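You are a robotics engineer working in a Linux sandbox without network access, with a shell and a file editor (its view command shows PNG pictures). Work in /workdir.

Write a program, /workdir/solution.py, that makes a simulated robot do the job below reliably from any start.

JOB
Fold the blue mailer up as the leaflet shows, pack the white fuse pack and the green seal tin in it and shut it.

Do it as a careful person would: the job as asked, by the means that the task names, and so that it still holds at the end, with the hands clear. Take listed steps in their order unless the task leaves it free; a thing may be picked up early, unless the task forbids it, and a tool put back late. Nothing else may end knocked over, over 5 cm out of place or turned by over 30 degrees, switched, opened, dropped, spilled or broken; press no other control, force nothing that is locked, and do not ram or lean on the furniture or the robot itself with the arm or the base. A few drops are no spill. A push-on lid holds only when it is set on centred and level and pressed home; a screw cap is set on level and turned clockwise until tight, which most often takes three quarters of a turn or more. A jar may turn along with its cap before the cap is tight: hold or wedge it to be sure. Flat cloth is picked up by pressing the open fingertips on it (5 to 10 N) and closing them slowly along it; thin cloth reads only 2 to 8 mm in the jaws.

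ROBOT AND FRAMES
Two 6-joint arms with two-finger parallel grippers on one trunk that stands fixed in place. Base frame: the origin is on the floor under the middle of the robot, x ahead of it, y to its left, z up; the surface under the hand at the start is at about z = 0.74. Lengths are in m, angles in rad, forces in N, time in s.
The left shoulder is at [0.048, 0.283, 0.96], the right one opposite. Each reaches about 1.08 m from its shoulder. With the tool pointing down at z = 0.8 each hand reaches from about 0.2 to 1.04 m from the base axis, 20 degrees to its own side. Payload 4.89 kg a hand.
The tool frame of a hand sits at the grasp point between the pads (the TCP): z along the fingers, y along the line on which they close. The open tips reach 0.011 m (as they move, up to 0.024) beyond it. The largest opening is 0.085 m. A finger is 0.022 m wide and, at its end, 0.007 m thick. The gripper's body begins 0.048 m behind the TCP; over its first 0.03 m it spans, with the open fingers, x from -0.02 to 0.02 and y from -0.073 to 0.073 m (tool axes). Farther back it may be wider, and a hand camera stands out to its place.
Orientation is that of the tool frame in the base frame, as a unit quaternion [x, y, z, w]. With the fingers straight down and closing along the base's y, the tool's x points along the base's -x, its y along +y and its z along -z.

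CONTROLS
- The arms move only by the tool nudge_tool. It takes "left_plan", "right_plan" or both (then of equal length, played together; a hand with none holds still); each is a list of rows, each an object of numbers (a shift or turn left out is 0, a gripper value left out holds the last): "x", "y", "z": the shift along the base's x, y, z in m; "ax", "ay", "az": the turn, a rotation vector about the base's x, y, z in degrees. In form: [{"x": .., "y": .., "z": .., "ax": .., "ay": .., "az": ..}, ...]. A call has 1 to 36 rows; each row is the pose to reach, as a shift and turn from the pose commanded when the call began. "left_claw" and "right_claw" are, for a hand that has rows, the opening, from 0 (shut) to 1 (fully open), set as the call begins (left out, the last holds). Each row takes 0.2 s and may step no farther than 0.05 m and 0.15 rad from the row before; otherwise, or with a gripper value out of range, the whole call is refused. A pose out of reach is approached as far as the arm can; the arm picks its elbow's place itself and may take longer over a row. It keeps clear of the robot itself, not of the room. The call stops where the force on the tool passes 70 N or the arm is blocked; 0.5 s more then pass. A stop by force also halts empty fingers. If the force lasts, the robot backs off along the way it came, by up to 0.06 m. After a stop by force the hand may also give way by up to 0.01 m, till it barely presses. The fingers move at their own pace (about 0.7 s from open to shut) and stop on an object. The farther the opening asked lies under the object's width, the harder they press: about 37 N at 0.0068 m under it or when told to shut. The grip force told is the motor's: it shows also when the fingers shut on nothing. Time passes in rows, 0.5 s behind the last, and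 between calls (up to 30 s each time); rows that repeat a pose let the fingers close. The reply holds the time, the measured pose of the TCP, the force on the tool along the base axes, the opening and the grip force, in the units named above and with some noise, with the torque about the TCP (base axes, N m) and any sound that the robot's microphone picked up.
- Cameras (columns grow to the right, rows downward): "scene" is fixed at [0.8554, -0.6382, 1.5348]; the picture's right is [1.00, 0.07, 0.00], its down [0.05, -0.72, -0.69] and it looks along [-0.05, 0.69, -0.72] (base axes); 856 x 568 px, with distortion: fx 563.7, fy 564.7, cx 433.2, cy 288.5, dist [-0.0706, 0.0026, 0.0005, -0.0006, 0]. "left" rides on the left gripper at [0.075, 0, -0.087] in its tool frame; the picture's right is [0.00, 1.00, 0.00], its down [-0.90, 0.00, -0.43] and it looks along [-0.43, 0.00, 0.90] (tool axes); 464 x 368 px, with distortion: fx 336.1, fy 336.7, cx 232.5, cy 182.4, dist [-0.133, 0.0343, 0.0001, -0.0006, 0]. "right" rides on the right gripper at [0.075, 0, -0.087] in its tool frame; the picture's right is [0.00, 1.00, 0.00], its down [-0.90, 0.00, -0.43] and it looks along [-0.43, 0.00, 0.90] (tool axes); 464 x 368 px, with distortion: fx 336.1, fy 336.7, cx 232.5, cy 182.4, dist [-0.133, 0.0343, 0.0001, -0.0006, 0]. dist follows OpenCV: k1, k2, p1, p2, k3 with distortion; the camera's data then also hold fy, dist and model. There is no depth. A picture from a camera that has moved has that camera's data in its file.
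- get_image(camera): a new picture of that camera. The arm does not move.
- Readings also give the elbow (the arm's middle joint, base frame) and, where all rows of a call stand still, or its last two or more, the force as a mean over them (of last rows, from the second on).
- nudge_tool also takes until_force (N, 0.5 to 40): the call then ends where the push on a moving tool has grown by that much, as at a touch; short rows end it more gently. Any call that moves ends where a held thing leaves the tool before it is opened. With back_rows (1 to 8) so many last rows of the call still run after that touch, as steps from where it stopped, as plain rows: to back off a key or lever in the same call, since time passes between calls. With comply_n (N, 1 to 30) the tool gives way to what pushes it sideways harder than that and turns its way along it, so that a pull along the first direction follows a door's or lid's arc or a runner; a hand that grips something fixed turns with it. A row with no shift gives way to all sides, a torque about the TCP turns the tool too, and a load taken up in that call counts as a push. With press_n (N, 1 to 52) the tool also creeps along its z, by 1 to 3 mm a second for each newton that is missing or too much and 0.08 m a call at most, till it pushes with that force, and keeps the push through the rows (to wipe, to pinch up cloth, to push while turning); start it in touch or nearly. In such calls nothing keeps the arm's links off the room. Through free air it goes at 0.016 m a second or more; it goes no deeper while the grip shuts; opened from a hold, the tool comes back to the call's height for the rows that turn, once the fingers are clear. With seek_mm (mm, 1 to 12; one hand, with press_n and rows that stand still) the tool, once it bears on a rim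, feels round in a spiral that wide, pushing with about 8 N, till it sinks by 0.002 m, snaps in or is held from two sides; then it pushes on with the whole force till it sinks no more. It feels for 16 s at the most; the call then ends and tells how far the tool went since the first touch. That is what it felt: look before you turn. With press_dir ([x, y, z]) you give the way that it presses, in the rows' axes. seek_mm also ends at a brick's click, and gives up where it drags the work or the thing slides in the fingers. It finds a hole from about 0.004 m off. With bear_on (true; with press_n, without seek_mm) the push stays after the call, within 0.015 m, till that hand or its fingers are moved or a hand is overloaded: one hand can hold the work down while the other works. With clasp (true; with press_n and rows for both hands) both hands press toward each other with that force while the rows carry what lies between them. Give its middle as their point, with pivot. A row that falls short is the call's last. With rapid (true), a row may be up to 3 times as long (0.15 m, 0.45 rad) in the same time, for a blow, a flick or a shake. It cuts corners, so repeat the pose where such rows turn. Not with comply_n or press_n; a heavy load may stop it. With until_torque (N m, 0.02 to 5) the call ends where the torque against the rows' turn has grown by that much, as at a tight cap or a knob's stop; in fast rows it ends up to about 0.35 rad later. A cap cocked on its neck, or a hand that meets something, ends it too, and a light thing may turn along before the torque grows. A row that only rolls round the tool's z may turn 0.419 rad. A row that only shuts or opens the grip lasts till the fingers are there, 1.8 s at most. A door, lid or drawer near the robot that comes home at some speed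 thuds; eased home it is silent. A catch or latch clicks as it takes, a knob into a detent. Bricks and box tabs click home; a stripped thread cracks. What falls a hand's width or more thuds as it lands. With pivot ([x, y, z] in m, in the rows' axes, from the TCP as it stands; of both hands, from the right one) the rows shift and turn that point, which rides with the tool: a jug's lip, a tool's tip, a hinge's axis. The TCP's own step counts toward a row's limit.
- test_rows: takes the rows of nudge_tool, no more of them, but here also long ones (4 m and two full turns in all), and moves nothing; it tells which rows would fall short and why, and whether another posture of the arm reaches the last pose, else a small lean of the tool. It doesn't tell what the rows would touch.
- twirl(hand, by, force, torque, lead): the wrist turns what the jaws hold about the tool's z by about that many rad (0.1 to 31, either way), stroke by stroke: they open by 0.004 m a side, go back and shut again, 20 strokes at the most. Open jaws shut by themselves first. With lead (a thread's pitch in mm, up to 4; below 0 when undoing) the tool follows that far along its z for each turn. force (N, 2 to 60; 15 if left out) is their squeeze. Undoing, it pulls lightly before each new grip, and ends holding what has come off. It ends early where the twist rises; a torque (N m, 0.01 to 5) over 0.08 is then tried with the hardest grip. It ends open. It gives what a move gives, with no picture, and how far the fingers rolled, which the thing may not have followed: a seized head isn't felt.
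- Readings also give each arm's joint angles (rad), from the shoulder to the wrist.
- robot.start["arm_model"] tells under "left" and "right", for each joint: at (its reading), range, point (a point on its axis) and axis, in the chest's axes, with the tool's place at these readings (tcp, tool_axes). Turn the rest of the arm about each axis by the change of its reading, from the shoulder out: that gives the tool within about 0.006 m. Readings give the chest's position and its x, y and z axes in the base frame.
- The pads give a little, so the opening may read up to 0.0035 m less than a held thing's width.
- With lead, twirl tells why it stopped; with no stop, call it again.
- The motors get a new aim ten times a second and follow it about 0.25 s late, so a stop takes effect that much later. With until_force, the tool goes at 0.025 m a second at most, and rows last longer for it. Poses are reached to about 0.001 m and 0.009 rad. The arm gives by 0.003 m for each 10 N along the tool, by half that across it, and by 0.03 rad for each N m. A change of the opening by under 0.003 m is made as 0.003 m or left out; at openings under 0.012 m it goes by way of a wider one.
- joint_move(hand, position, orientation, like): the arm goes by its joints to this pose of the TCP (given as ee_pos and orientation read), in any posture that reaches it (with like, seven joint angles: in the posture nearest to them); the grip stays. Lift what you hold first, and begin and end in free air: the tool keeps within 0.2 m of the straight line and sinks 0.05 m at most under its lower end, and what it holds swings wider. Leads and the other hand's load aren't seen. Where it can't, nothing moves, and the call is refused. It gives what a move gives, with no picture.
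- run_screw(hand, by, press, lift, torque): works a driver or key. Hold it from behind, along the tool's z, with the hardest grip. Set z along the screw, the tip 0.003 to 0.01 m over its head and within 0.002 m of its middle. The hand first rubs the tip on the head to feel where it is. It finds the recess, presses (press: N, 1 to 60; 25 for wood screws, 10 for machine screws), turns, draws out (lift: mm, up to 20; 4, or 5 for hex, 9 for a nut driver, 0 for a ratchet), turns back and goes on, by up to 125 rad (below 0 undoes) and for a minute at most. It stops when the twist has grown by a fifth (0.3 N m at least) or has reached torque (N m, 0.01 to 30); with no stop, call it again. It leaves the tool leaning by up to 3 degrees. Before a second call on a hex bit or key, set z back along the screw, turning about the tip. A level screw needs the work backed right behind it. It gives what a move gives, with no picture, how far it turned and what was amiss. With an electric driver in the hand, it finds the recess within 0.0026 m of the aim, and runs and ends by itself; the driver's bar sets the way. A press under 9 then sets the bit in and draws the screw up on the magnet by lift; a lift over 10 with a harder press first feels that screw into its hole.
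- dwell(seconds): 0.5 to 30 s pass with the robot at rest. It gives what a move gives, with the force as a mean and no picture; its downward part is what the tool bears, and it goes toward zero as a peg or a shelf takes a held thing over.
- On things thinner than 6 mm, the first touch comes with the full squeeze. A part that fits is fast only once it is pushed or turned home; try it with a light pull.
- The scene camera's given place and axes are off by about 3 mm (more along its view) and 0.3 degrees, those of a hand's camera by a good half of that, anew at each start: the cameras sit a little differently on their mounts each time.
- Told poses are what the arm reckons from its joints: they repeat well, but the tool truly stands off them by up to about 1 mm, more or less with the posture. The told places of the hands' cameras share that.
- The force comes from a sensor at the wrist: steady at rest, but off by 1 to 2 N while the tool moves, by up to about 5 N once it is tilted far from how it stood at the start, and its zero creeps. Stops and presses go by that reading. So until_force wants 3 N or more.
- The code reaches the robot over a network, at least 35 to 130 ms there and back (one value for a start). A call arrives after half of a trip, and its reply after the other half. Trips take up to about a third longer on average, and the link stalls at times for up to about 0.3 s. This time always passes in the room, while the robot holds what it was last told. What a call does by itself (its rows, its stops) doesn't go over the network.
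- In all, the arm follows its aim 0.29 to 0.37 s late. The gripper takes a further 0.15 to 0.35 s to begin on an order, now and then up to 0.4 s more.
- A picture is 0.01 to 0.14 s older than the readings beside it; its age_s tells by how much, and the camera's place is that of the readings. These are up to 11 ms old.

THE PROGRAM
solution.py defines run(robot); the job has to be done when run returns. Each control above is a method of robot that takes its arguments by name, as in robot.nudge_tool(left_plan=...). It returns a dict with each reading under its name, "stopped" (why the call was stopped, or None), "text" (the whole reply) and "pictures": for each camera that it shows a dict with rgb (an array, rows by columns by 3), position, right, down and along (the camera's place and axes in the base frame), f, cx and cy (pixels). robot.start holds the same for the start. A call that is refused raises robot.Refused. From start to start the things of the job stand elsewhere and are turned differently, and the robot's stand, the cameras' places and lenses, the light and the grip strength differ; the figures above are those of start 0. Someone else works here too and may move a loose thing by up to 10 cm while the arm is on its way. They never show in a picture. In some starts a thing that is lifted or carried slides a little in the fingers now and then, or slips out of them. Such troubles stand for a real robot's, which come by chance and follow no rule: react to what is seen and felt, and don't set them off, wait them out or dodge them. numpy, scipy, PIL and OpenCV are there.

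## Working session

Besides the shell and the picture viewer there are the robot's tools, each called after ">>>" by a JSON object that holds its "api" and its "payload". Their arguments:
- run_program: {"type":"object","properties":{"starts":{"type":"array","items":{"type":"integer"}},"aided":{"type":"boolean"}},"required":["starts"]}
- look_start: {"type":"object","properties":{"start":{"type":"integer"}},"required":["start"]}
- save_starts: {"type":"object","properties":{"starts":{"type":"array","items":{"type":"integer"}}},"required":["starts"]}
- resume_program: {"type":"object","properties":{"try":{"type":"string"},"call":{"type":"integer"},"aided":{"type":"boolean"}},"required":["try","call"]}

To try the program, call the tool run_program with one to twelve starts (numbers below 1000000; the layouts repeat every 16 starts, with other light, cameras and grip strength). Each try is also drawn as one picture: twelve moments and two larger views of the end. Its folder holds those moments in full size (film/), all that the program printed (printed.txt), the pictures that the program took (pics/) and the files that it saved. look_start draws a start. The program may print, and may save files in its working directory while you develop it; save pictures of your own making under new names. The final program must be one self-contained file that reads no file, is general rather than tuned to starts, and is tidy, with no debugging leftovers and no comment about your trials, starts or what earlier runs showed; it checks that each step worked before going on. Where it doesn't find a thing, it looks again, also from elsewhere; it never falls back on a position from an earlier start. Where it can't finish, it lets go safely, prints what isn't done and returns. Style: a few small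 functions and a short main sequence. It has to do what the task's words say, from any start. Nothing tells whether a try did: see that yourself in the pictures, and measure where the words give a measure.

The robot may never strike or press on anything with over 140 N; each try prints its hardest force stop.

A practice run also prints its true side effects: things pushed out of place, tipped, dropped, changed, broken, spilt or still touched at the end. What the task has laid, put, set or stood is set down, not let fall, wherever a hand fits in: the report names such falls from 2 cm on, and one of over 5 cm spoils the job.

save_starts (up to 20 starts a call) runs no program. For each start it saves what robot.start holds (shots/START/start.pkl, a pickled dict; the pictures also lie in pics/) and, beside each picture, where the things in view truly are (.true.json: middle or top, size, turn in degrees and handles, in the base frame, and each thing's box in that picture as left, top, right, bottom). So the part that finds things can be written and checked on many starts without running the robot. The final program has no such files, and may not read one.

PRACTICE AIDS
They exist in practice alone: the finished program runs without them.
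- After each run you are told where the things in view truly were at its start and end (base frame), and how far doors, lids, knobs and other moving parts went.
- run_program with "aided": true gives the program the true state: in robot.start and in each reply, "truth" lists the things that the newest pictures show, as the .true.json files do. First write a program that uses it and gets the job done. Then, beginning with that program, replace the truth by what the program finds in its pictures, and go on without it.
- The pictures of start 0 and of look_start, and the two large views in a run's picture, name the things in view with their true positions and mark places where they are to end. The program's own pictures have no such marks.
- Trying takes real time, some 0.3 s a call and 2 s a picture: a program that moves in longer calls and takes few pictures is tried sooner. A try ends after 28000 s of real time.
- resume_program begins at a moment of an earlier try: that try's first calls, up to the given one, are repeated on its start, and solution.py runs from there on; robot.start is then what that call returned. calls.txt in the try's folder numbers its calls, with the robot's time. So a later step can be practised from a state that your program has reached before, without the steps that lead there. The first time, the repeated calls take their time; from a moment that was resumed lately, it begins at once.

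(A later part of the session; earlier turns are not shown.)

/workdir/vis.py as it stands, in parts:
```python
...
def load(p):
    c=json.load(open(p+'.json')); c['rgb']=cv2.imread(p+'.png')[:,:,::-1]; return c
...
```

```bash
cd /workdir && cat eyes.py && cat mailer.py && cat collect.py
```

```text
import cv2
from core import *


class View:
    """A hand's picture, without distortion and with the table made white. Points are in mm, z above the table."""

    def __init__(self, picture, opening, mount):
        self.matrix = np.array([[picture["f"], 0, picture["cx"]], [0, picture["fy"], picture["cy"]], [0, 0, 1]])
        self.axes = np.array([picture["right"], picture["down"], picture["along"]])
        self.position = 1000 * vec(*picture["position"]) - [0, 0, TABLE_Z]
        self.mount = mount
        rgb = cv2.undistort(np.float32(picture["rgb"]), self.matrix, vec(*picture["dist"]))
        pale = rgb.min(2)
        self.rgb = rgb / np.median(rgb[pale >= np.percentile(pale, 90)], 0)
        rows, columns = np.indices(pale.shape)
        down, beside = (rows - picture["cy"]) / picture["fy"], abs(columns - picture["cx"]) / picture["f"] - opening / 250
        self.clear = (down < 0.07) | (beside < -0.1) | ((down < 0.28) & (beside > 0.16 + opening / 1200))
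        self.tones = self.mailer_tones()

    def mailer_tones(self):
        """Two layers: whether a pixel is the mailer's blue, and whether it is as dark as an upright panel."""
        red, green, blue = np.moveaxis(self.rgb, 2, 0)
        card = np.clip((blue - red) / (blue + red + 0.1) / 0.15 - 0.5, 0, 1) * (green - red > 0.3 * (blue - red))
        card = cv2.morphologyEx(np.float32(card), cv2.MORPH_CLOSE, np.ones((3, 3)))
        return np.dstack([card, card * np.clip((0.75 - blue) / 0.2, 0, 1) * 0.6])

    def eye(self):
        return self.position + self.mount[:3] @ self.axes

    def project(self, points):
        seen = (points - self.eye()) @ (self.matrix @ cv2.Rodrigues(np.radians(self.mount[3:]))[0] @ self.axes).T
        return seen[..., :2] / np.maximum(seen[..., 2:], 1)

    def sample(self, image, points, outside=0.0):
        return cv2.remap(np.float32(image), np.float32(self.project(points)), None, cv2.INTER_LINEAR, borderValue=outside)


def grid(xs, ys, height):
    return np.stack(np.broadcast_arrays(xs[:, None], ys[None, :], height), -1)


def table_edge(view):
    """The x at which the floor gives way to the brighter table in front of this camera."""
    xs = np.arange(490.0, 740.0)
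    brightness = np.median(view.sample(view.rgb.min(2), grid(xs, view.position[1] + np.arange(-60.0, 140.0, 4) * np.sign(view.position[1]), 0.0)), 1)
    rise = (brightness[6:] - brightness[:-6]) * (brightness[:-6] > 0)
    near = abs(np.arange(len(rise)) - rise.argmax()) < 6
    return np.average(xs[3:-3][near], weights=rise[near]) if rise.max() > 0.08 else None


def patch(view, mask, height, least, most):
    """The points (x, y) of the largest convex patch of `mask` at that height whose area is in range."""
    corner = vec(450, -700)
    plan = view.sample(mask, grid(np.arange(700.0) + corner[0], np.arange(1400.0) + corner[1], height)) > 0.5
    plan = cv2.morphologyEx(np.uint8(plan), cv2.MORPH_CLOSE, np.ones((7, 7)))
    hulls = [cv2.convexHull(c) for c in cv2.findContours(plan, cv2.RETR_EXTERNAL, cv2.CHAIN_APPROX_SIMPLE)[0]]
    hulls = [hull for hull in hulls if least < cv2.contourArea(hull) < most]
    if not hulls:
        return None
    return np.argwhere(cv2.fillConvexPoly(0 * plan, max(hulls, key=cv2.contourArea), 1)) + corner


def spot_tin(view, floor):
    """The tin's x, y and heading, from its green."""
    red, green, blue = np.moveaxis(cv2.blur(view.rgb, (3, 3)), 2, 0)
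    points = patch(view, green - np.maximum(red, blue) > 0.05, floor + 12, 800, 5000)
    return None if points is None else vec(*points.mean(0), 0)


def spot_pack(view, floor):
    """The pack's x, y and heading, from the red band across one end and the print beside it."""
    red, green, blue = np.moveaxis(view.rgb, 2, 0)
    band = patch(view, red - np.maximum(green, blue) > 0.3 * red + 0.04, floor + 19, 200, 1000)
    if band is None:
        return None
    along, across = np.linalg.eigh(np.cov(band.T))[1].T
    paper = cv2.morphologyEx(view.rgb.min(2), cv2.MORPH_CLOSE, np.ones((9, 9)))
    ink = (paper - green).clip(0) * (paper > 0.45)

    def print_toward(way):
        label = grid(np.arange(14.0, 88.0), np.arange(-17.0, 18.0), floor + 19)
        label[..., :2] = band.mean(0) + label[..., :2] @ [way, across]
        return view.sample(ink, label).mean()

    along = max(along, -along, key=print_toward)
    return vec(*band.mean(0) + 44 * along, np.degrees(np.arctan2(along[1], along[0])))
from eyes import *


def box(x0, x1, y0, y1):
    return [(x0, y0), (x1, y0), (x1, y1), (x0, y1)]


def mailer_panels():
    """The flat blank: for each panel its parent, a point on their crease, the crease's axis and its outline."""
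    panels = {"base": (None, (0, 0), (1, 0), box(-98.3, 98.3, -59, 59)),
              "front wall": ("base", (0, -59), (-1, 0), box(-95, 95, -121.5, -59)),
              "back wall": ("base", (0, 59), (1, 0), box(-95, 95, 59, 122)),
              "lid": ("back wall", (0, 122), (1, 0), box(-87, 87, 122, 236.7)),
              "tuck flap": ("lid", (0, 236.7), (1, 0), [(-82, 236.7), (82, 236.7), (82, 274), (76, 286), (64, 292),
                                                        (-64, 292), (-76, 286), (-82, 274)])}
    ear = [(95, 62.7), (146, 63.5), (149, 67), (149, 103), (124, 117.5), (95, 119)]
    wing = [(87, 125), (100, 128), (110, 135), (128, 155), (140.5, 173), (140.5, 210), (87, 229)]
    for side, g in SIDE.items():
        for name, parent, outline in (("front ear", "front wall", np.multiply(ear, (1, -1))), ("back ear", "back wall", ear),
                                      ("outer wall", "base", box(98.3, 161.3, -59.5, 59.5)),
                                      ("wall top", side + " outer wall", box(161.3, 168.2, -55.5, 55.5)),
                                      ("inner wall", side + " wall top", box(168.2, 228.5, -54, 54)), ("lid wing", "lid", wing)):
            panels[f"{side} {name}"] = parent, (g * outline[0][0], 0), (0, -g), np.multiply(outline, (g, 1))
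    return {name: (parent, vec(*point, 0), vec(*axis, 0), np.pad(np.float64(outline), ((0, 0), (0, 1))))
            for name, (parent, point, axis, outline) in panels.items()}


PANELS = mailer_panels()
POSE = ["x", "y", "yaw"]


def faces(state):
    """Corners and normal of every panel, lowest first. `state` holds the pose and the angles of the creases."""
    frames = {None: (turn([0, 0, 1], state["yaw"]).as_matrix(), vec(state["x"], state["y"], 1.5))}
    placed = []
    for name, (parent, point, axis, outline) in PANELS.items():
        above, origin = frames[parent]
        axes = above @ cv2.Rodrigues(axis * np.radians(state.get(name, 0)))[0]
        frames[name] = axes, origin + (above - axes) @ point
        placed.append((frames[name][1] + outline @ axes.T, axes[:, 2]))
    return sorted(placed, key=lambda face: face[0][:, 2].mean())


def mailer_tones(view):
    """Two layers: how blue each pixel is, and whether it is the darker blue of an upright panel."""
    red, green, blue = np.moveaxis(view.rgb, 2, 0)
    card = np.clip((blue - red) / (blue + red + 0.1) / 0.15 - 0.5, 0, 1) * (green - red > 0.3 * (blue - red))
    card = cv2.morphologyEx(np.float32(card), cv2.MORPH_CLOSE, np.ones((3, 3)))
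    return np.dstack([card, card * np.clip((0.75 - blue) / 0.2, 0, 1) * 0.6])


def drawn_tones(view, placed):
    picture = np.zeros((*view.rgb.shape[:2], 2), np.uint8)
    for corners, normal in placed:
        normal = normal * np.sign((view.eye - corners[0]) @ normal)
        pixels = np.clip(view.project(corners + 1.5 * normal), -2000, 2000)
        cv2.fillPoly(picture, [np.int32(pixels * 16)], (250, 150 * np.clip(1.3 - 1.5 * normal[2], 0, 1)), cv2.LINE_AA, 4)
    return np.float32(picture) / 250


def misfit(views, state, blur):
    placed = faces(state)
    layers = [(drawn_tones(view, placed) - view.tones) * view.past_shut_fingers[..., None] for view in views]
    step = int(blur)
    return np.concatenate([cv2.GaussianBlur(cv2.resize(layer, None, fx=1 / step, fy=1 / step, interpolation=cv2.INTER_AREA), (0, 0), 1.0).ravel()
                           for layer in layers])


def refined(views, state, names, blurs=(8, 8, 8, 4, 4, 2, 2, 2)):
    """Gauss-Newton steps on the named values of the state, from coarse to fine."""
    for blur in blurs:
        steps = [blur * (0.5 if name in ("x", "y") else 0.25 if name == "yaw" else 1.0) for name in names]
        slopes = np.array([(misfit(views, state | {name: state[name] + step}, blur)
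                            - misfit(views, state | {name: state[name] - step}, blur)) / 2 for name, step in zip(names, steps)])
        change = np.linalg.solve(slopes @ slopes.T + 0.3 * np.eye(len(names)), -slopes @ misfit(views, state, blur))
        state = state | {name: state[name] + step * k for name, step, k in zip(names, steps, np.clip(change, -5, 5))}
    return state
import sys,pickle; sys.path.insert(0,'/workdir')
from devr import *
from drag import *
from fold import *
from lid import *
from pack import *
D=[]
def snap(r,tag,cams=HANDS):
    seen={}
    for c in cams:
        o=r.r.get_image(camera=c); t=r.take(o); seen.update(t)
        D.append(dict(tag=tag,cam=c,pic=o['pictures'][c],truth=t,known=dict(r.T),n=r.n,width=r.a.width(c)))
    pickle.dump(D,open('data.pk','wb'))
    ang={SH[n[12:]]:t['now'] for n,t in sorted(seen.items()) if 'now' in t and n[12:] in SH}
    return ' '.join(f'{k}={v:.0f}' for k,v in ang.items() if abs(v)>2.5 and not (k[0] in 'LR' and k[1]!='w' and abs(v-90)<4))
def locate(r,tag):
    s=snap(r,tag); print('#',r.n,tag,s,r.blank()); r.a.set_frame(*r.blank())
def where(r,name):
    t=r.T[name]; return t['centre'][0]*1000,t['centre'][1]*1000,t['yaw']
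def fetch(r,hand,name,size):
    a=r.a; a.set_frame(0,0,0); old=None
    for z in (110,50,50,50):
        x,y,yaw=where(r,name); rad=np.degrees(np.arctan2(y-ARM_BASE[hand][1],x-60))
        heading=(yaw-rad+90)%180-90+rad if hand=='left' else 0
        if old is not None and z==50 and old[2]==50 and np.hypot(x-old[0],y-old[1])<3: break
        rot=turn([0,0,1],heading-90)*from_front(10)
        a.go(hand,at([x,y,z],rot,size),width=min(85,size+30)); snap(r,f'hover{z}',(hand,)); old=(x,y,z)
        if np.hypot(*(np.array(where(r,name)[:2])-[x,y]))>3: print('MOVED',name,z,(x,y),where(r,name))
    a.go(hand,at([x,y,6.5],rot,size),speed=60); a.grip({hand:0}); w=a.width(hand)
    a.shift(hand,[0,0,12],speed=60); snap(r,'held',(hand,)); print('grip',name,round(w,1),round(a.width(hand),1))
def run(robot):
    r=R(robot); a=r.a; fold.note=lambda t:0
    b=r.blank() if 'blue mailer' in r.T else None
    edge=635 if b and (abs(b[2]-125)<1 or abs(b[2]+66)<1) else 575
    for tag,x,lean in (('survey1',665,-15),('survey2',795,0)):
        a.move({h:[at([x,-SIDE[h]*330,350],tool([sin(lean),0,-cos(lean)],[-1,0,0]))] for h in HANDS},widths={h:85 for h in HANDS}); snap(r,tag)
    a.set_frame(735,0,-90); rest(a); locate(r,'first')
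    things=(('left','white fuse pack',45,-28,2),('right','green seal tin',54,24,-2))
    for hand,name,size,_,_ in things:
        b=r.blank(); c=vec(*b[:2])+spun(PIVOT,b[2]); g=-SIDE[hand]; y=max(400,g*c[1]+323)
        if g*where(r,name)[1]>y-15: continue
        fetch(r,hand,name,size); rot=turn([0,0,1],-90)*from_front(10)
        a.go(hand,at([edge+150,g*y,18.5],rot,size),speed=120); s=a.go(hand,at([edge+150,g*y,5],rot,size),speed=25,until_force=3)
        print('parked',tip_of(a.pose(hand),size)[0],a.width(hand)); a.grip({hand:size+26}); a.shift(hand,[0,0,100]); snap(r,'parked',(hand,))
        a.set_frame(735,0,-90); rest(a)
    for it in range(10):
        b=r.blank(); c=vec(*b[:2])+spun(PIVOT,b[2]); need=wrap(-90-b[2]); goal=vec(edge+75,0)
        if abs(need)<1.5 and abs(c[0]-goal[0])<4 and abs(c[1])<15: break
        if abs(need)>12:
            goal=vec(edge+170,0)
            if np.linalg.norm(goal-c)>30: need=0
        drag_blank(a,c,(goal-c)/.86,np.clip(need/.65,-100,100))
        a.set_frame(goal[0]-55,goal[1],-90); rest(a); locate(r,'drag')
    for f,args in ((fold_back_wall,()),(fold_front_wall,()),(fold_ears,('right',)),(fold_ears,('left',)),(right_walls,('left',)),(fold_side_wall,('left',)),(fold_side_wall,('right',)),(push_in,('right',70))):
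        f(a,*args); locate(r,f.__name__+''.join(map(str,args[:1])))
    for hand,name,size,x,y in things:
        fetch(r,hand,name,size); a.set_frame(*r.blank()); put(a,hand,x,y,size)
        if hand=='left': slide_pack(a)
        a.go(hand,a.shifted(hand,[0,-5,45]),at([x,-10,130],from_front(0)),width=None); a.grip({hand:85}); snap(r,'inside',(hand,)); print(a.local((1000*np.array(r.T[name]['centre']),DOWN))[0],r.T[name]['yaw'])
        rest(a); locate(r,'packed')
    fold_wing(a,'right'); locate(r,'wingR'); fold_wing(a,'left'); locate(r,'wingL')
    hold_box(a); fold_tuck(a); shut_lid(a); locate(r,'shut')
```

```bash
cd /workdir && cat cal.py vt.py dl.py it.py stub.py devr.py; cat solution.py; ls runs
```

```text
from vt import *
import copy,sys
def mkw(d):
    v=mk(d); p=d['pic']; v.K=np.array([[p['f'],0,p['cx']],[0,p['fy'],p['cy']],[0,0,1]]); v.A=np.array([p['right'],p['down'],p['along']]); v.e0=v.eye.copy(); v.cam=d['cam']
    if d['width']>20:
        r,c=np.indices(v.rgb.shape[:2]); x=(c-p['cx'])/p['f']; y=(r-p['cy'])/p['fy']; v.past_shut_fingers=(y<.1)|((abs(x)<.2)&(y<.5))
    return v
def fix(v,c):
    v.eye=v.e0+c[:3]@v.A; v.lens=v.K@cv2.Rodrigues(np.radians(c[3:]))[0]@v.A
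SIG=np.array([1.7,1.7,2.5,.17,.17,.17])
def calibrate(groups,W):
    n=len(groups); x=np.zeros(12+3*n)
    def res(x,blur):
        out=[]
        for k,(V,s) in enumerate(groups):
            for v in V: fix(v,(x[:6] if v.cam=='left' else x[6:12])*SIG)
            d=x[12+3*k:15+3*k]; out.append(misfit(V,s|dict(x=s['x']+d[0],y=s['y']+d[1],yaw=s['yaw']+d[2]/3),blur))
        return np.concatenate(out)
    for blur in (4,2,2,2):
        J=np.array([(res(x+e,blur)-res(x-e,blur))/2 for e in np.eye(len(x))]); P=np.r_[np.full(12,W),np.zeros(3*n)]
        x=x-np.linalg.solve(J@J.T+np.diag(P+1e-3),J@res(x,blur)+P*x)
    return {'left':x[:6]*SIG,'right':x[6:12]*SIG},x[12:]
if __name__=='__main__':
  for W in (.3,2):
    E=[]
    for r,n in ((0,19),(1,9),(5,5),(9,9),(14,7)):
        D=data(f'033_start{r}'); t=truth(D[5]); t={k:t[k] for k in POSE}
        C,d=calibrate([([mkw(d) for d in D[:6]],t)],W); e=[]
        ang={}
        for a,b in [(a,b) for a,b in zip(D,D[1:]) if a['cam']=='left' and b['cam']=='right' and a['tag']==b['tag'] and a['tag'][:6]!='survey'][:n]:
            ang=ang|NOM.get(a['tag'],{}); t=truth(b); t={k:t[k] for k in POSE}; V=[mkw(a),mkw(b)]
            for v in V: fix(v,C[v.cam])
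            s=refined(V,t|ang,POSE+list(dict.fromkeys(list(NOM.get(a['tag'],{}))+(['back wall'] if ang else []))),(4,2,2,2)); one=[refined([v],s,POSE,(2,2)) for v in V]
            e.append([o[k]-t[k] for o in [s]+one for k in POSE[:2]])
        print(W,r,np.mean(e,0),np.abs(e).max(0)[:2],C['left'].round(2),C['right'].round(2))
from dl import *; from mailer import *
np.set_printoptions(precision=1,suppress=True,linewidth=200)
def truth(*ds):
    K=ds[-1]['known']; m=K['blue mailer']; s=dict(x=m['centre'][0]*1000,y=m['centre'][1]*1000,yaw=m['yaw'])
    for n,t in K.items():
        if 'now' in t: s[n[12:]]=t['now']
    return s
def show(v,s):
    o=mailer_tones(v); d=drawn_tones(v,faces(s)); w=v.past_shut_fingers[...,None]
    a=np.clip(v.rgb[:,:,::-1]*220,0,255).astype(np.uint8)
    e=(d-o)*w; b=np.dstack([128+127*e[...,1]/.6,128+0*e[...,0]-40*o[...,0],128+127*e[...,0]]).clip(0,255).astype(np.uint8)
    return a,b
NOM={'fold_back_wall':{'back wall':87},'fold_front_wall':{'front wall':89,'left front ear':-15,'right front ear':-15},'fold_earsright':{'right front ear':90,'right back ear':90},
 'fold_earsleft':{'left front ear':90,'left back ear':90},'right_wallsleft':{'front wall':89,'back wall':88},
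 'fold_side_wallleft':{'left outer wall':90,'left wall top':90,'left inner wall':90},'fold_side_wallright':{'right outer wall':90,'right wall top':90,'right inner wall':90},
 'wingR':{'right lid wing':87},'wingL':{'left lid wing':87},'shut':{'lid':48,'tuck flap':55}}
def mk(d):
    v=View(d['pic']); v.tones=mailer_tones(v); return v
def pairs(D):
    ang={}
    for a,b in zip(D,D[1:]):
        if a['cam']=='left' and b['cam']=='right' and a['tag']==b['tag'] and a['tag'][:6]!='survey':
            ang=ang|NOM.get(a['tag'],{}); t=truth(b); yield a['tag'],[mk(a),mk(b)],{k:t[k] for k in POSE},ang,list(NOM.get(a['tag'],{})),t
import pickle,numpy as np,cv2
def data(run): return pickle.load(open(f'/workdir/runs/{run}/data.pk','rb'))
def bgr(d): return np.ascontiguousarray(d['pic']['rgb'][:,:,::-1])
def sheet(ims,cols,name='view/a.png',scale=1):
    ims=[cv2.resize(i,None,fx=scale,fy=scale,interpolation=cv2.INTER_AREA) for i in ims]; ims=ims+[ims[0]*0]*(-len(ims)%cols)
    cv2.imwrite('/workdir/'+name,np.vstack([np.hstack(ims[i:i+cols]) for i in range(0,len(ims),cols)]))
from dl import *; from eyes import *

np.set_printoptions(precision=1,suppress=True,linewidth=200)
C={0:([-1,.4,.9,.2,.1,0],[0,.4,-.4,.1,0,-.1]),1:([.5,1,.9,.1,-.1,-.3],[-1.8,.1,-2.8,0,0,.2]),5:([1.9,1.7,.8,.2,-.2,-.1],[-.5,.3,-1.9,.1,0,0]),9:([-.4,2.3,1.5,.2,0,.1],[-.5,.4,1.1,.1,0,.1]),14:([-.8,-1.4,.8,-.2,0,0],[-1,.7,-3.1,.1,.1,.1])}
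for r in C:
    D=data(f'033_start{r}'); print('start',r,end=' ')
    for d in D:
        if d['tag'] not in('survey1','survey2','first','hover110','hover50','held','parked','inside') or (r in(5,14) and d['n']>100): continue
        v=View(d['pic'],d['width'],np.array(C[r][d['cam']=='right'],float))
        if d['tag']=='survey1': print('edge',np.round(table_edge(v),1),end=' ')
        for nm,f in (('white fuse pack',spot_pack),('green seal tin',spot_tin)):
            t=d['truth'].get(nm); fl=(t['centre'][2]*1000-749) if t else 0; p=f(v,fl)
            if p is None and t is None: continue
            if p is None or t is None: print(f"[{d['tag']} {nm[0]} {'MISS' if t else p}]",end=' '); continue
            e=p[:2]-np.array(t['centre'][:2])*1000
            if nm[0]=='w': a=np.radians(p[2]); e=np.r_[e@[np.cos(a),np.sin(a)],e@[-np.sin(a),np.cos(a)],(p[2]-t['yaw']+90)%180-90]
            print(d['tag'][0]+d['tag'][-2:],nm[0],e,end=' ')
    print()
"""Ideal kinematic stub, only to catch typos."""
import pickle,json,numpy as np,os,sys
from scipy.spatial.transform import Rotation as Rot
class Stub:
    class Refused(Exception): pass
    def __init__(s):
        s.start=pickle.load(open('/workdir/shots/13/start.pkl','rb')); s.T=json.load(open('/workdir/shots/13/pics/000_scene.true.json'))['things']; s.start['truth']=s.T; s.st=dict(s.start); s.n=0
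    def nudge_tool(s,**k):
        s.st=dict(s.st,stopped=None)
        for h in ('left','right'):
            if h+'_plan' in k:
                r=k[h+'_plan'][-1]; s.st[h+'_ee_pos']=np.array(s.st[h+'_ee_pos'])+[r[a] for a in 'xyz']
                s.st[h+'_orientation']=(Rot.from_rotvec([r['a'+a] for a in 'xyz'],degrees=True)*Rot.from_quat(s.st[h+'_orientation'])).as_quat()
            if h+'_claw' in k: assert 0<=k[h+'_claw']<=1,k[h+'_claw']
        return s.st
    def dwell(s,seconds): return s.st
    def get_image(s,camera): return dict(pictures={camera:s.start['pictures'][camera]},truth=s.T,text='')
if __name__=='__main__':
    import runpy; os.makedirs('/tmp/w',exist_ok=True); os.chdir('/tmp/w'); runpy.run_path('/workdir/solution.py')['run'](Stub())
"""Real-sim dev helper: truth-based locate, notes."""
import numpy as np, core, fold
from dev import SH
np.set_printoptions(precision=1,suppress=True,linewidth=200)
class R:
    def __init__(s,robot,looks=(),cams=('scene',)):
        s.r=robot; s.a=core.Arms(robot); s.T={}; s.looks=looks; s.cams=cams; s.take(robot.start); fold.note=s.note; s.n=0; s.quiet=True
        for name in ('nudge_tool','dwell','get_image'): s.wrap(name)
    def wrap(s,name):
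        f=getattr(s.r,name)
        def g(**k):
            s.n+=1; o=f(**k)
            odd={k:v for k,v in o.items() if 'sound' in k or 'heard' in k or 'click' in str(k)}
            if odd or (name!='get_image' and ('click' in o['text'] or 'thud' in o['text'])): print('   SOUND',s.n,odd or [l for l in o['text'].split('\n') if 'click' in l or 'thud' in l])
            return o
        try: setattr(s.r,name,g)
        except Exception as e: print('nowrap',e)
    def take(s,st):
        tr=st.get('truth',[]); tr=tr if isinstance(tr,list) else tr['things']
        for t in tr: s.T[t['name']]=t
        return {t['name']:t for t in tr}
    def blank(s):
        m=s.T['blue mailer']; return m['centre'][0]*1000,m['centre'][1]*1000,m['yaw']
    def look(s,cams=None):
        seen={}
        for c in cams or s.cams: seen.update(s.take(s.r.get_image(camera=c)))
        s.ang={SH[n[12:]]:t['now'] for n,t in sorted(seen.items()) if 'now' in t and n[12:] in SH}
        return ' '.join(f'{k}={v:.0f}' for k,v in s.ang.items() if abs(v)>2.5 and not (s.quiet and k[0] in 'LR' and k[1]!='w' and abs(v-90)<3))+(f" box{s.blank()} t{seen['blue mailer']['tilt']}" if 'blue mailer' in seen else ' nobox')
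    def locate(s):
        print('#',s.n,s.look()); s.a.set_frame(*s.blank())
    def note(s,tag,**k):
        a=s.a; F=' '.join(f'{h[0]}{np.round(a.force(h)).astype(int)}' for h in core.HANDS)
        print(s.n,tag,F,s.look() if s.looks is True or tag in s.looks else '')
import sys; sys.path.insert(0,'/workdir')
from devr import *
from lid import *
def run(robot):
    print(robot.start['stopped'])
    r=R(robot,looks=True,cams=('scene',)); a=r.a
    a.set_frame(733,2,-90); r.note('resumed'); print([(tip_of(a.pose(h),a.width(h))[0],a.width(h)) for h in HANDS])
    for k in range(3): a.wait(.5); r.note('wait')
    for key in ((38, 70, 15, 44), (48, 82, 21, 42)):
        pose, width = straddle(*key)
        a.go("right", pose, width=width, speed=30, spin=20); r.note(str(key))
002_start0
003_start13
004_start13
005_start13
006_start13
007_start13
008_start13
009_start13
010_start13
011_start13
012_start13
013_start13
014_start15
015_start13
016_start13
017_start13
018_start13
019_start13
020_start1
020_start2
021_start13
022_start13
023_start13
024_start13
025_start13
026_start13
027_start13
028_start13
029_start13
030_start13
031_start13
032_start0
032_start1
032_start14
032_start5
032_start6
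032_start9
033_start0
033_start1
033_start14
033_start5
033_start9
034_start14
035_start0
036_start0
037_start0
038_start0
```

View /workdir/start0/pics/000_scene.png

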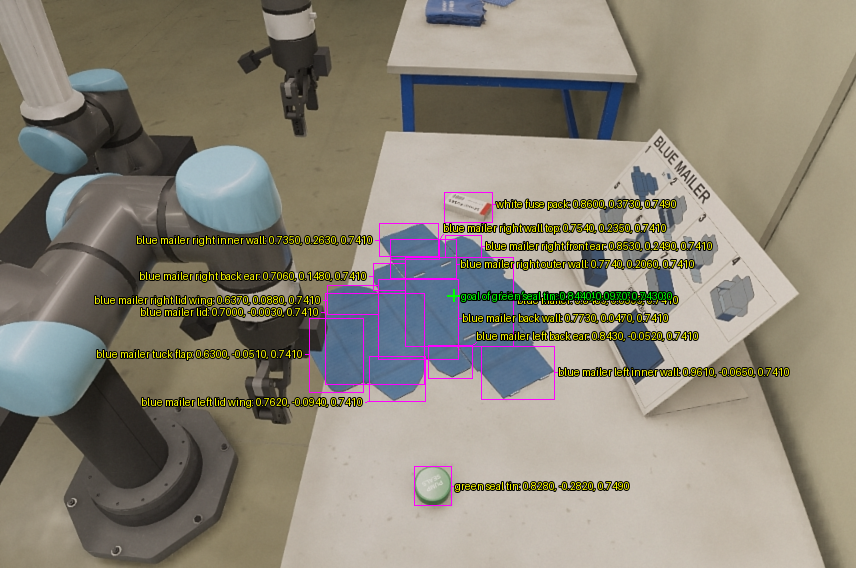

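```bash
cd /workdir && cat runs/033_start0/printed.txt | head -80; ls runs/033_start0; cat dev.py | head -20; python3 - <<'E'
import json
for s in range(16):
    T=json.load(open(f'/workdir/shots/{s}/pics/000_scene.true.json'))['things']
    d={t['name']:t for t in T}
    print(s,[(n[:8],[round(v*1000) for v in d[n]['centre'][:2]],d[n].get('yaw')) for n in d if 'centre' in d[n] and not n.startswith('blue mailer ') and not n.startswith('blue mailer\'')])
E
```

```text
# 9 first  (848.0, 99.0, 125.0)
grip white fuse pack 44.6 44.6
parked [785.3 399.7   6.4] 44.6
grip green seal tin 53.6 53.6
parked [ 784.8 -399.8    6.3] 53.6
# 48 drag  (852.0, 31.0, 122.0)
# 59 drag  (819.0, 69.0, 172.0)
# 70 drag  (789.0, 64.0, -150.0)
# 81 drag  (750.0, 18.0, -94.0)
# 92 drag  (658.0, 3.0, -91.0)
# 109 fold_back_wall Rw=6 (657.0, 3.0, -91.0)
# 124 fold_front_wall Lfe=-15 Rfe=-15 Rw=6 (658.0, 2.0, -90.0)
# 147 fold_earsright Lfe=-15 Rw=6 (659.0, 2.0, -90.0)
# 169 fold_earsleft Rw=6 (660.0, 2.0, -90.0)
# 182 right_wallsleft Rw=6 (660.0, 2.0, -90.0)
   (resumed)
   (resumed)
   SOUND 209 {'heard': 'click, click'}
# 214 fold_side_wallleft Li=99 Lt=81 Rw=6 (661.0, 3.0, -90.0)
   (resumed)
   SOUND 241 {'heard': 'click, click'}
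# 246 fold_side_wallright Li=98 Lt=81 Ri=98 Rw=6 Rt=81 (662.0, 2.0, -90.0)
# 251 push_inright F=89 Li=98 Lt=81 Ri=98 Rw=6 Rt=81 (731.0, 3.0, -90.0)
grip white fuse pack 44.6 44.6
stopped in row 15 (left hand): the force on the tool changed by as much as was asked; the commanded pose now lies on the row's line, as far along as the tool got [-28.4   2.4  17.1]
[-50.   1.  12.] -179.0
# 274 packed Li=98 Lt=81 Ri=98 Rw=6 Rt=81 (732.0, 3.0, -90.0)
grip green seal tin 53.6 53.6
stopped in row 15 (right hand): the force on the tool changed by as much as was asked; the commanded pose now lies on the row's line, as far along as the tool got [23.2 -1.6 10.1]
[24. -2. 12.] -151.0
# 293 packed Li=98 Lt=81 Ri=98 Rw=6 Rt=81 (732.0, 3.0, -90.0)
# 307 wingR Li=98 Lt=81 Ri=98 Rw=87 Rt=81 (733.0, 2.0, -90.0)
# 321 wingL Li=98 Lw=88 Lt=81 Ri=98 Rw=87 Rt=81 (733.0, 2.0, -90.0)
   (resumed)
   (resumed)
# 354 shut Li=98 Lw=88 Lt=81 lid=48 Rw=88 Rt=81 tuck=55 (780.0, 7.0, -81.0)
calls.txt
data.pk
film
film.png
pics
printed.txt
solution.py
import numpy as np, cv2
from scipy.spatial.transform import Rotation as Rot
np.set_printoptions(precision=1,suppress=True,linewidth=200)
TIP=0.024
def unit(v): v=np.array(v,float); return v/np.linalg.norm(v)
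def frame(z,y=None,x=None):
    z=unit(z)
    if y is None: y=np.cross(z,x)
    y=np.array(y,float); y=unit(y-z*(y@z))
    return Rot.from_matrix(np.c_[np.cross(y,z),y,z])
SH={'front wall':'F','back wall':'B','lid':'lid','tuck flap':'tuck'}
for s in ('left','right'):
    for a,b in (('front ear','fe'),('back ear','be'),('outer wall','o'),('wall top','t'),('inner wall','i'),('lid wing','w')): SH[s+' '+a]=s[0].upper()+b
class Dev:
    def __init__(s,robot):
        s.r=robot; s.st=robot.start; s.cmd={}; s.T={}
        for h in ('left','right'): s.sync(h)
        s.take(s.st)
    def take(s,st):
        for t in st.get('truth',[]) if isinstance(st.get('truth',[]),list) else st['truth']['things']: s.T[t['name']]=t
0 [('blue mai', [848, 99], 125.0), ('white fu', [860, 373], 157.0), ('green se', [828, -282], -148.0)]
1 [('blue mai', [876, -17], 71.0), ('white fu', [774, 336], 82.0), ('green se', [655, -207], 48.0)]
2 [('blue mai', [760, 46], -66.0), ('white fu', [774, 350], 48.0), ('green se', [800, -289], 148.0)]
3 [('blue mai', [762, -128], -49.0), ('white fu', [778, 302], 98.0), ('green se', [804, -399], -124.0)]
4 [('blue mai', [727, 85], -105.0), ('white fu', [962, 362], -3.0), ('green se', [719, -257], 127.0)]
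5 [('blue mai', [772, -91], -108.0), ('white fu', [659, 230], -142.0), ('green se', [697, -495], 142.0)]
6 [('blue mai', [814, -127], 140.0), ('white fu', [825, 283], 8.0), ('green se', [652, -491], 42.0)]
7 [('blue mai', [742, 28], -112.0), ('white fu', [817, 351], -121.0), ('green se', [814, -238], 40.0)]
8 [('blue mai', [757, -9], -127.0), ('white fu', [910, 285], 46.0), ('green se', [906, -343], -154.0)]
9 [('blue mai', [868, -32], 127.0), ('white fu', [705, 282], 61.0), ('green se', [825, -389], 158.0)]
10 [('blue mai', [772, -47], -142.0), ('white fu', [913, 344], 168.0), ('green se', [653, -330], -129.0)]
11 [('blue mai', [745, 27], -107.0), ('white fu', [696, 272], 47.0), ('green se', [741, -287], 43.0)]
12 [('blue mai', [732, 22], -105.0), ('white fu', [683, 366], 163.0), ('green se', [833, -379], 125.0)]
13 [('blue mai', [750, -7], -93.0), ('white fu', [749, 314], 180.0), ('green se', [734, -315], -176.0)]
14 [('blue mai', [791, -71], 27.0), ('white fu', [986, 371], -4.0), ('green se', [720, -294], 106.0)]
15 [('blue mai', [719, 39], -97.0), ('white fu', [934, 320], 29.0), ('green se', [795, -352], 110.0)]
```

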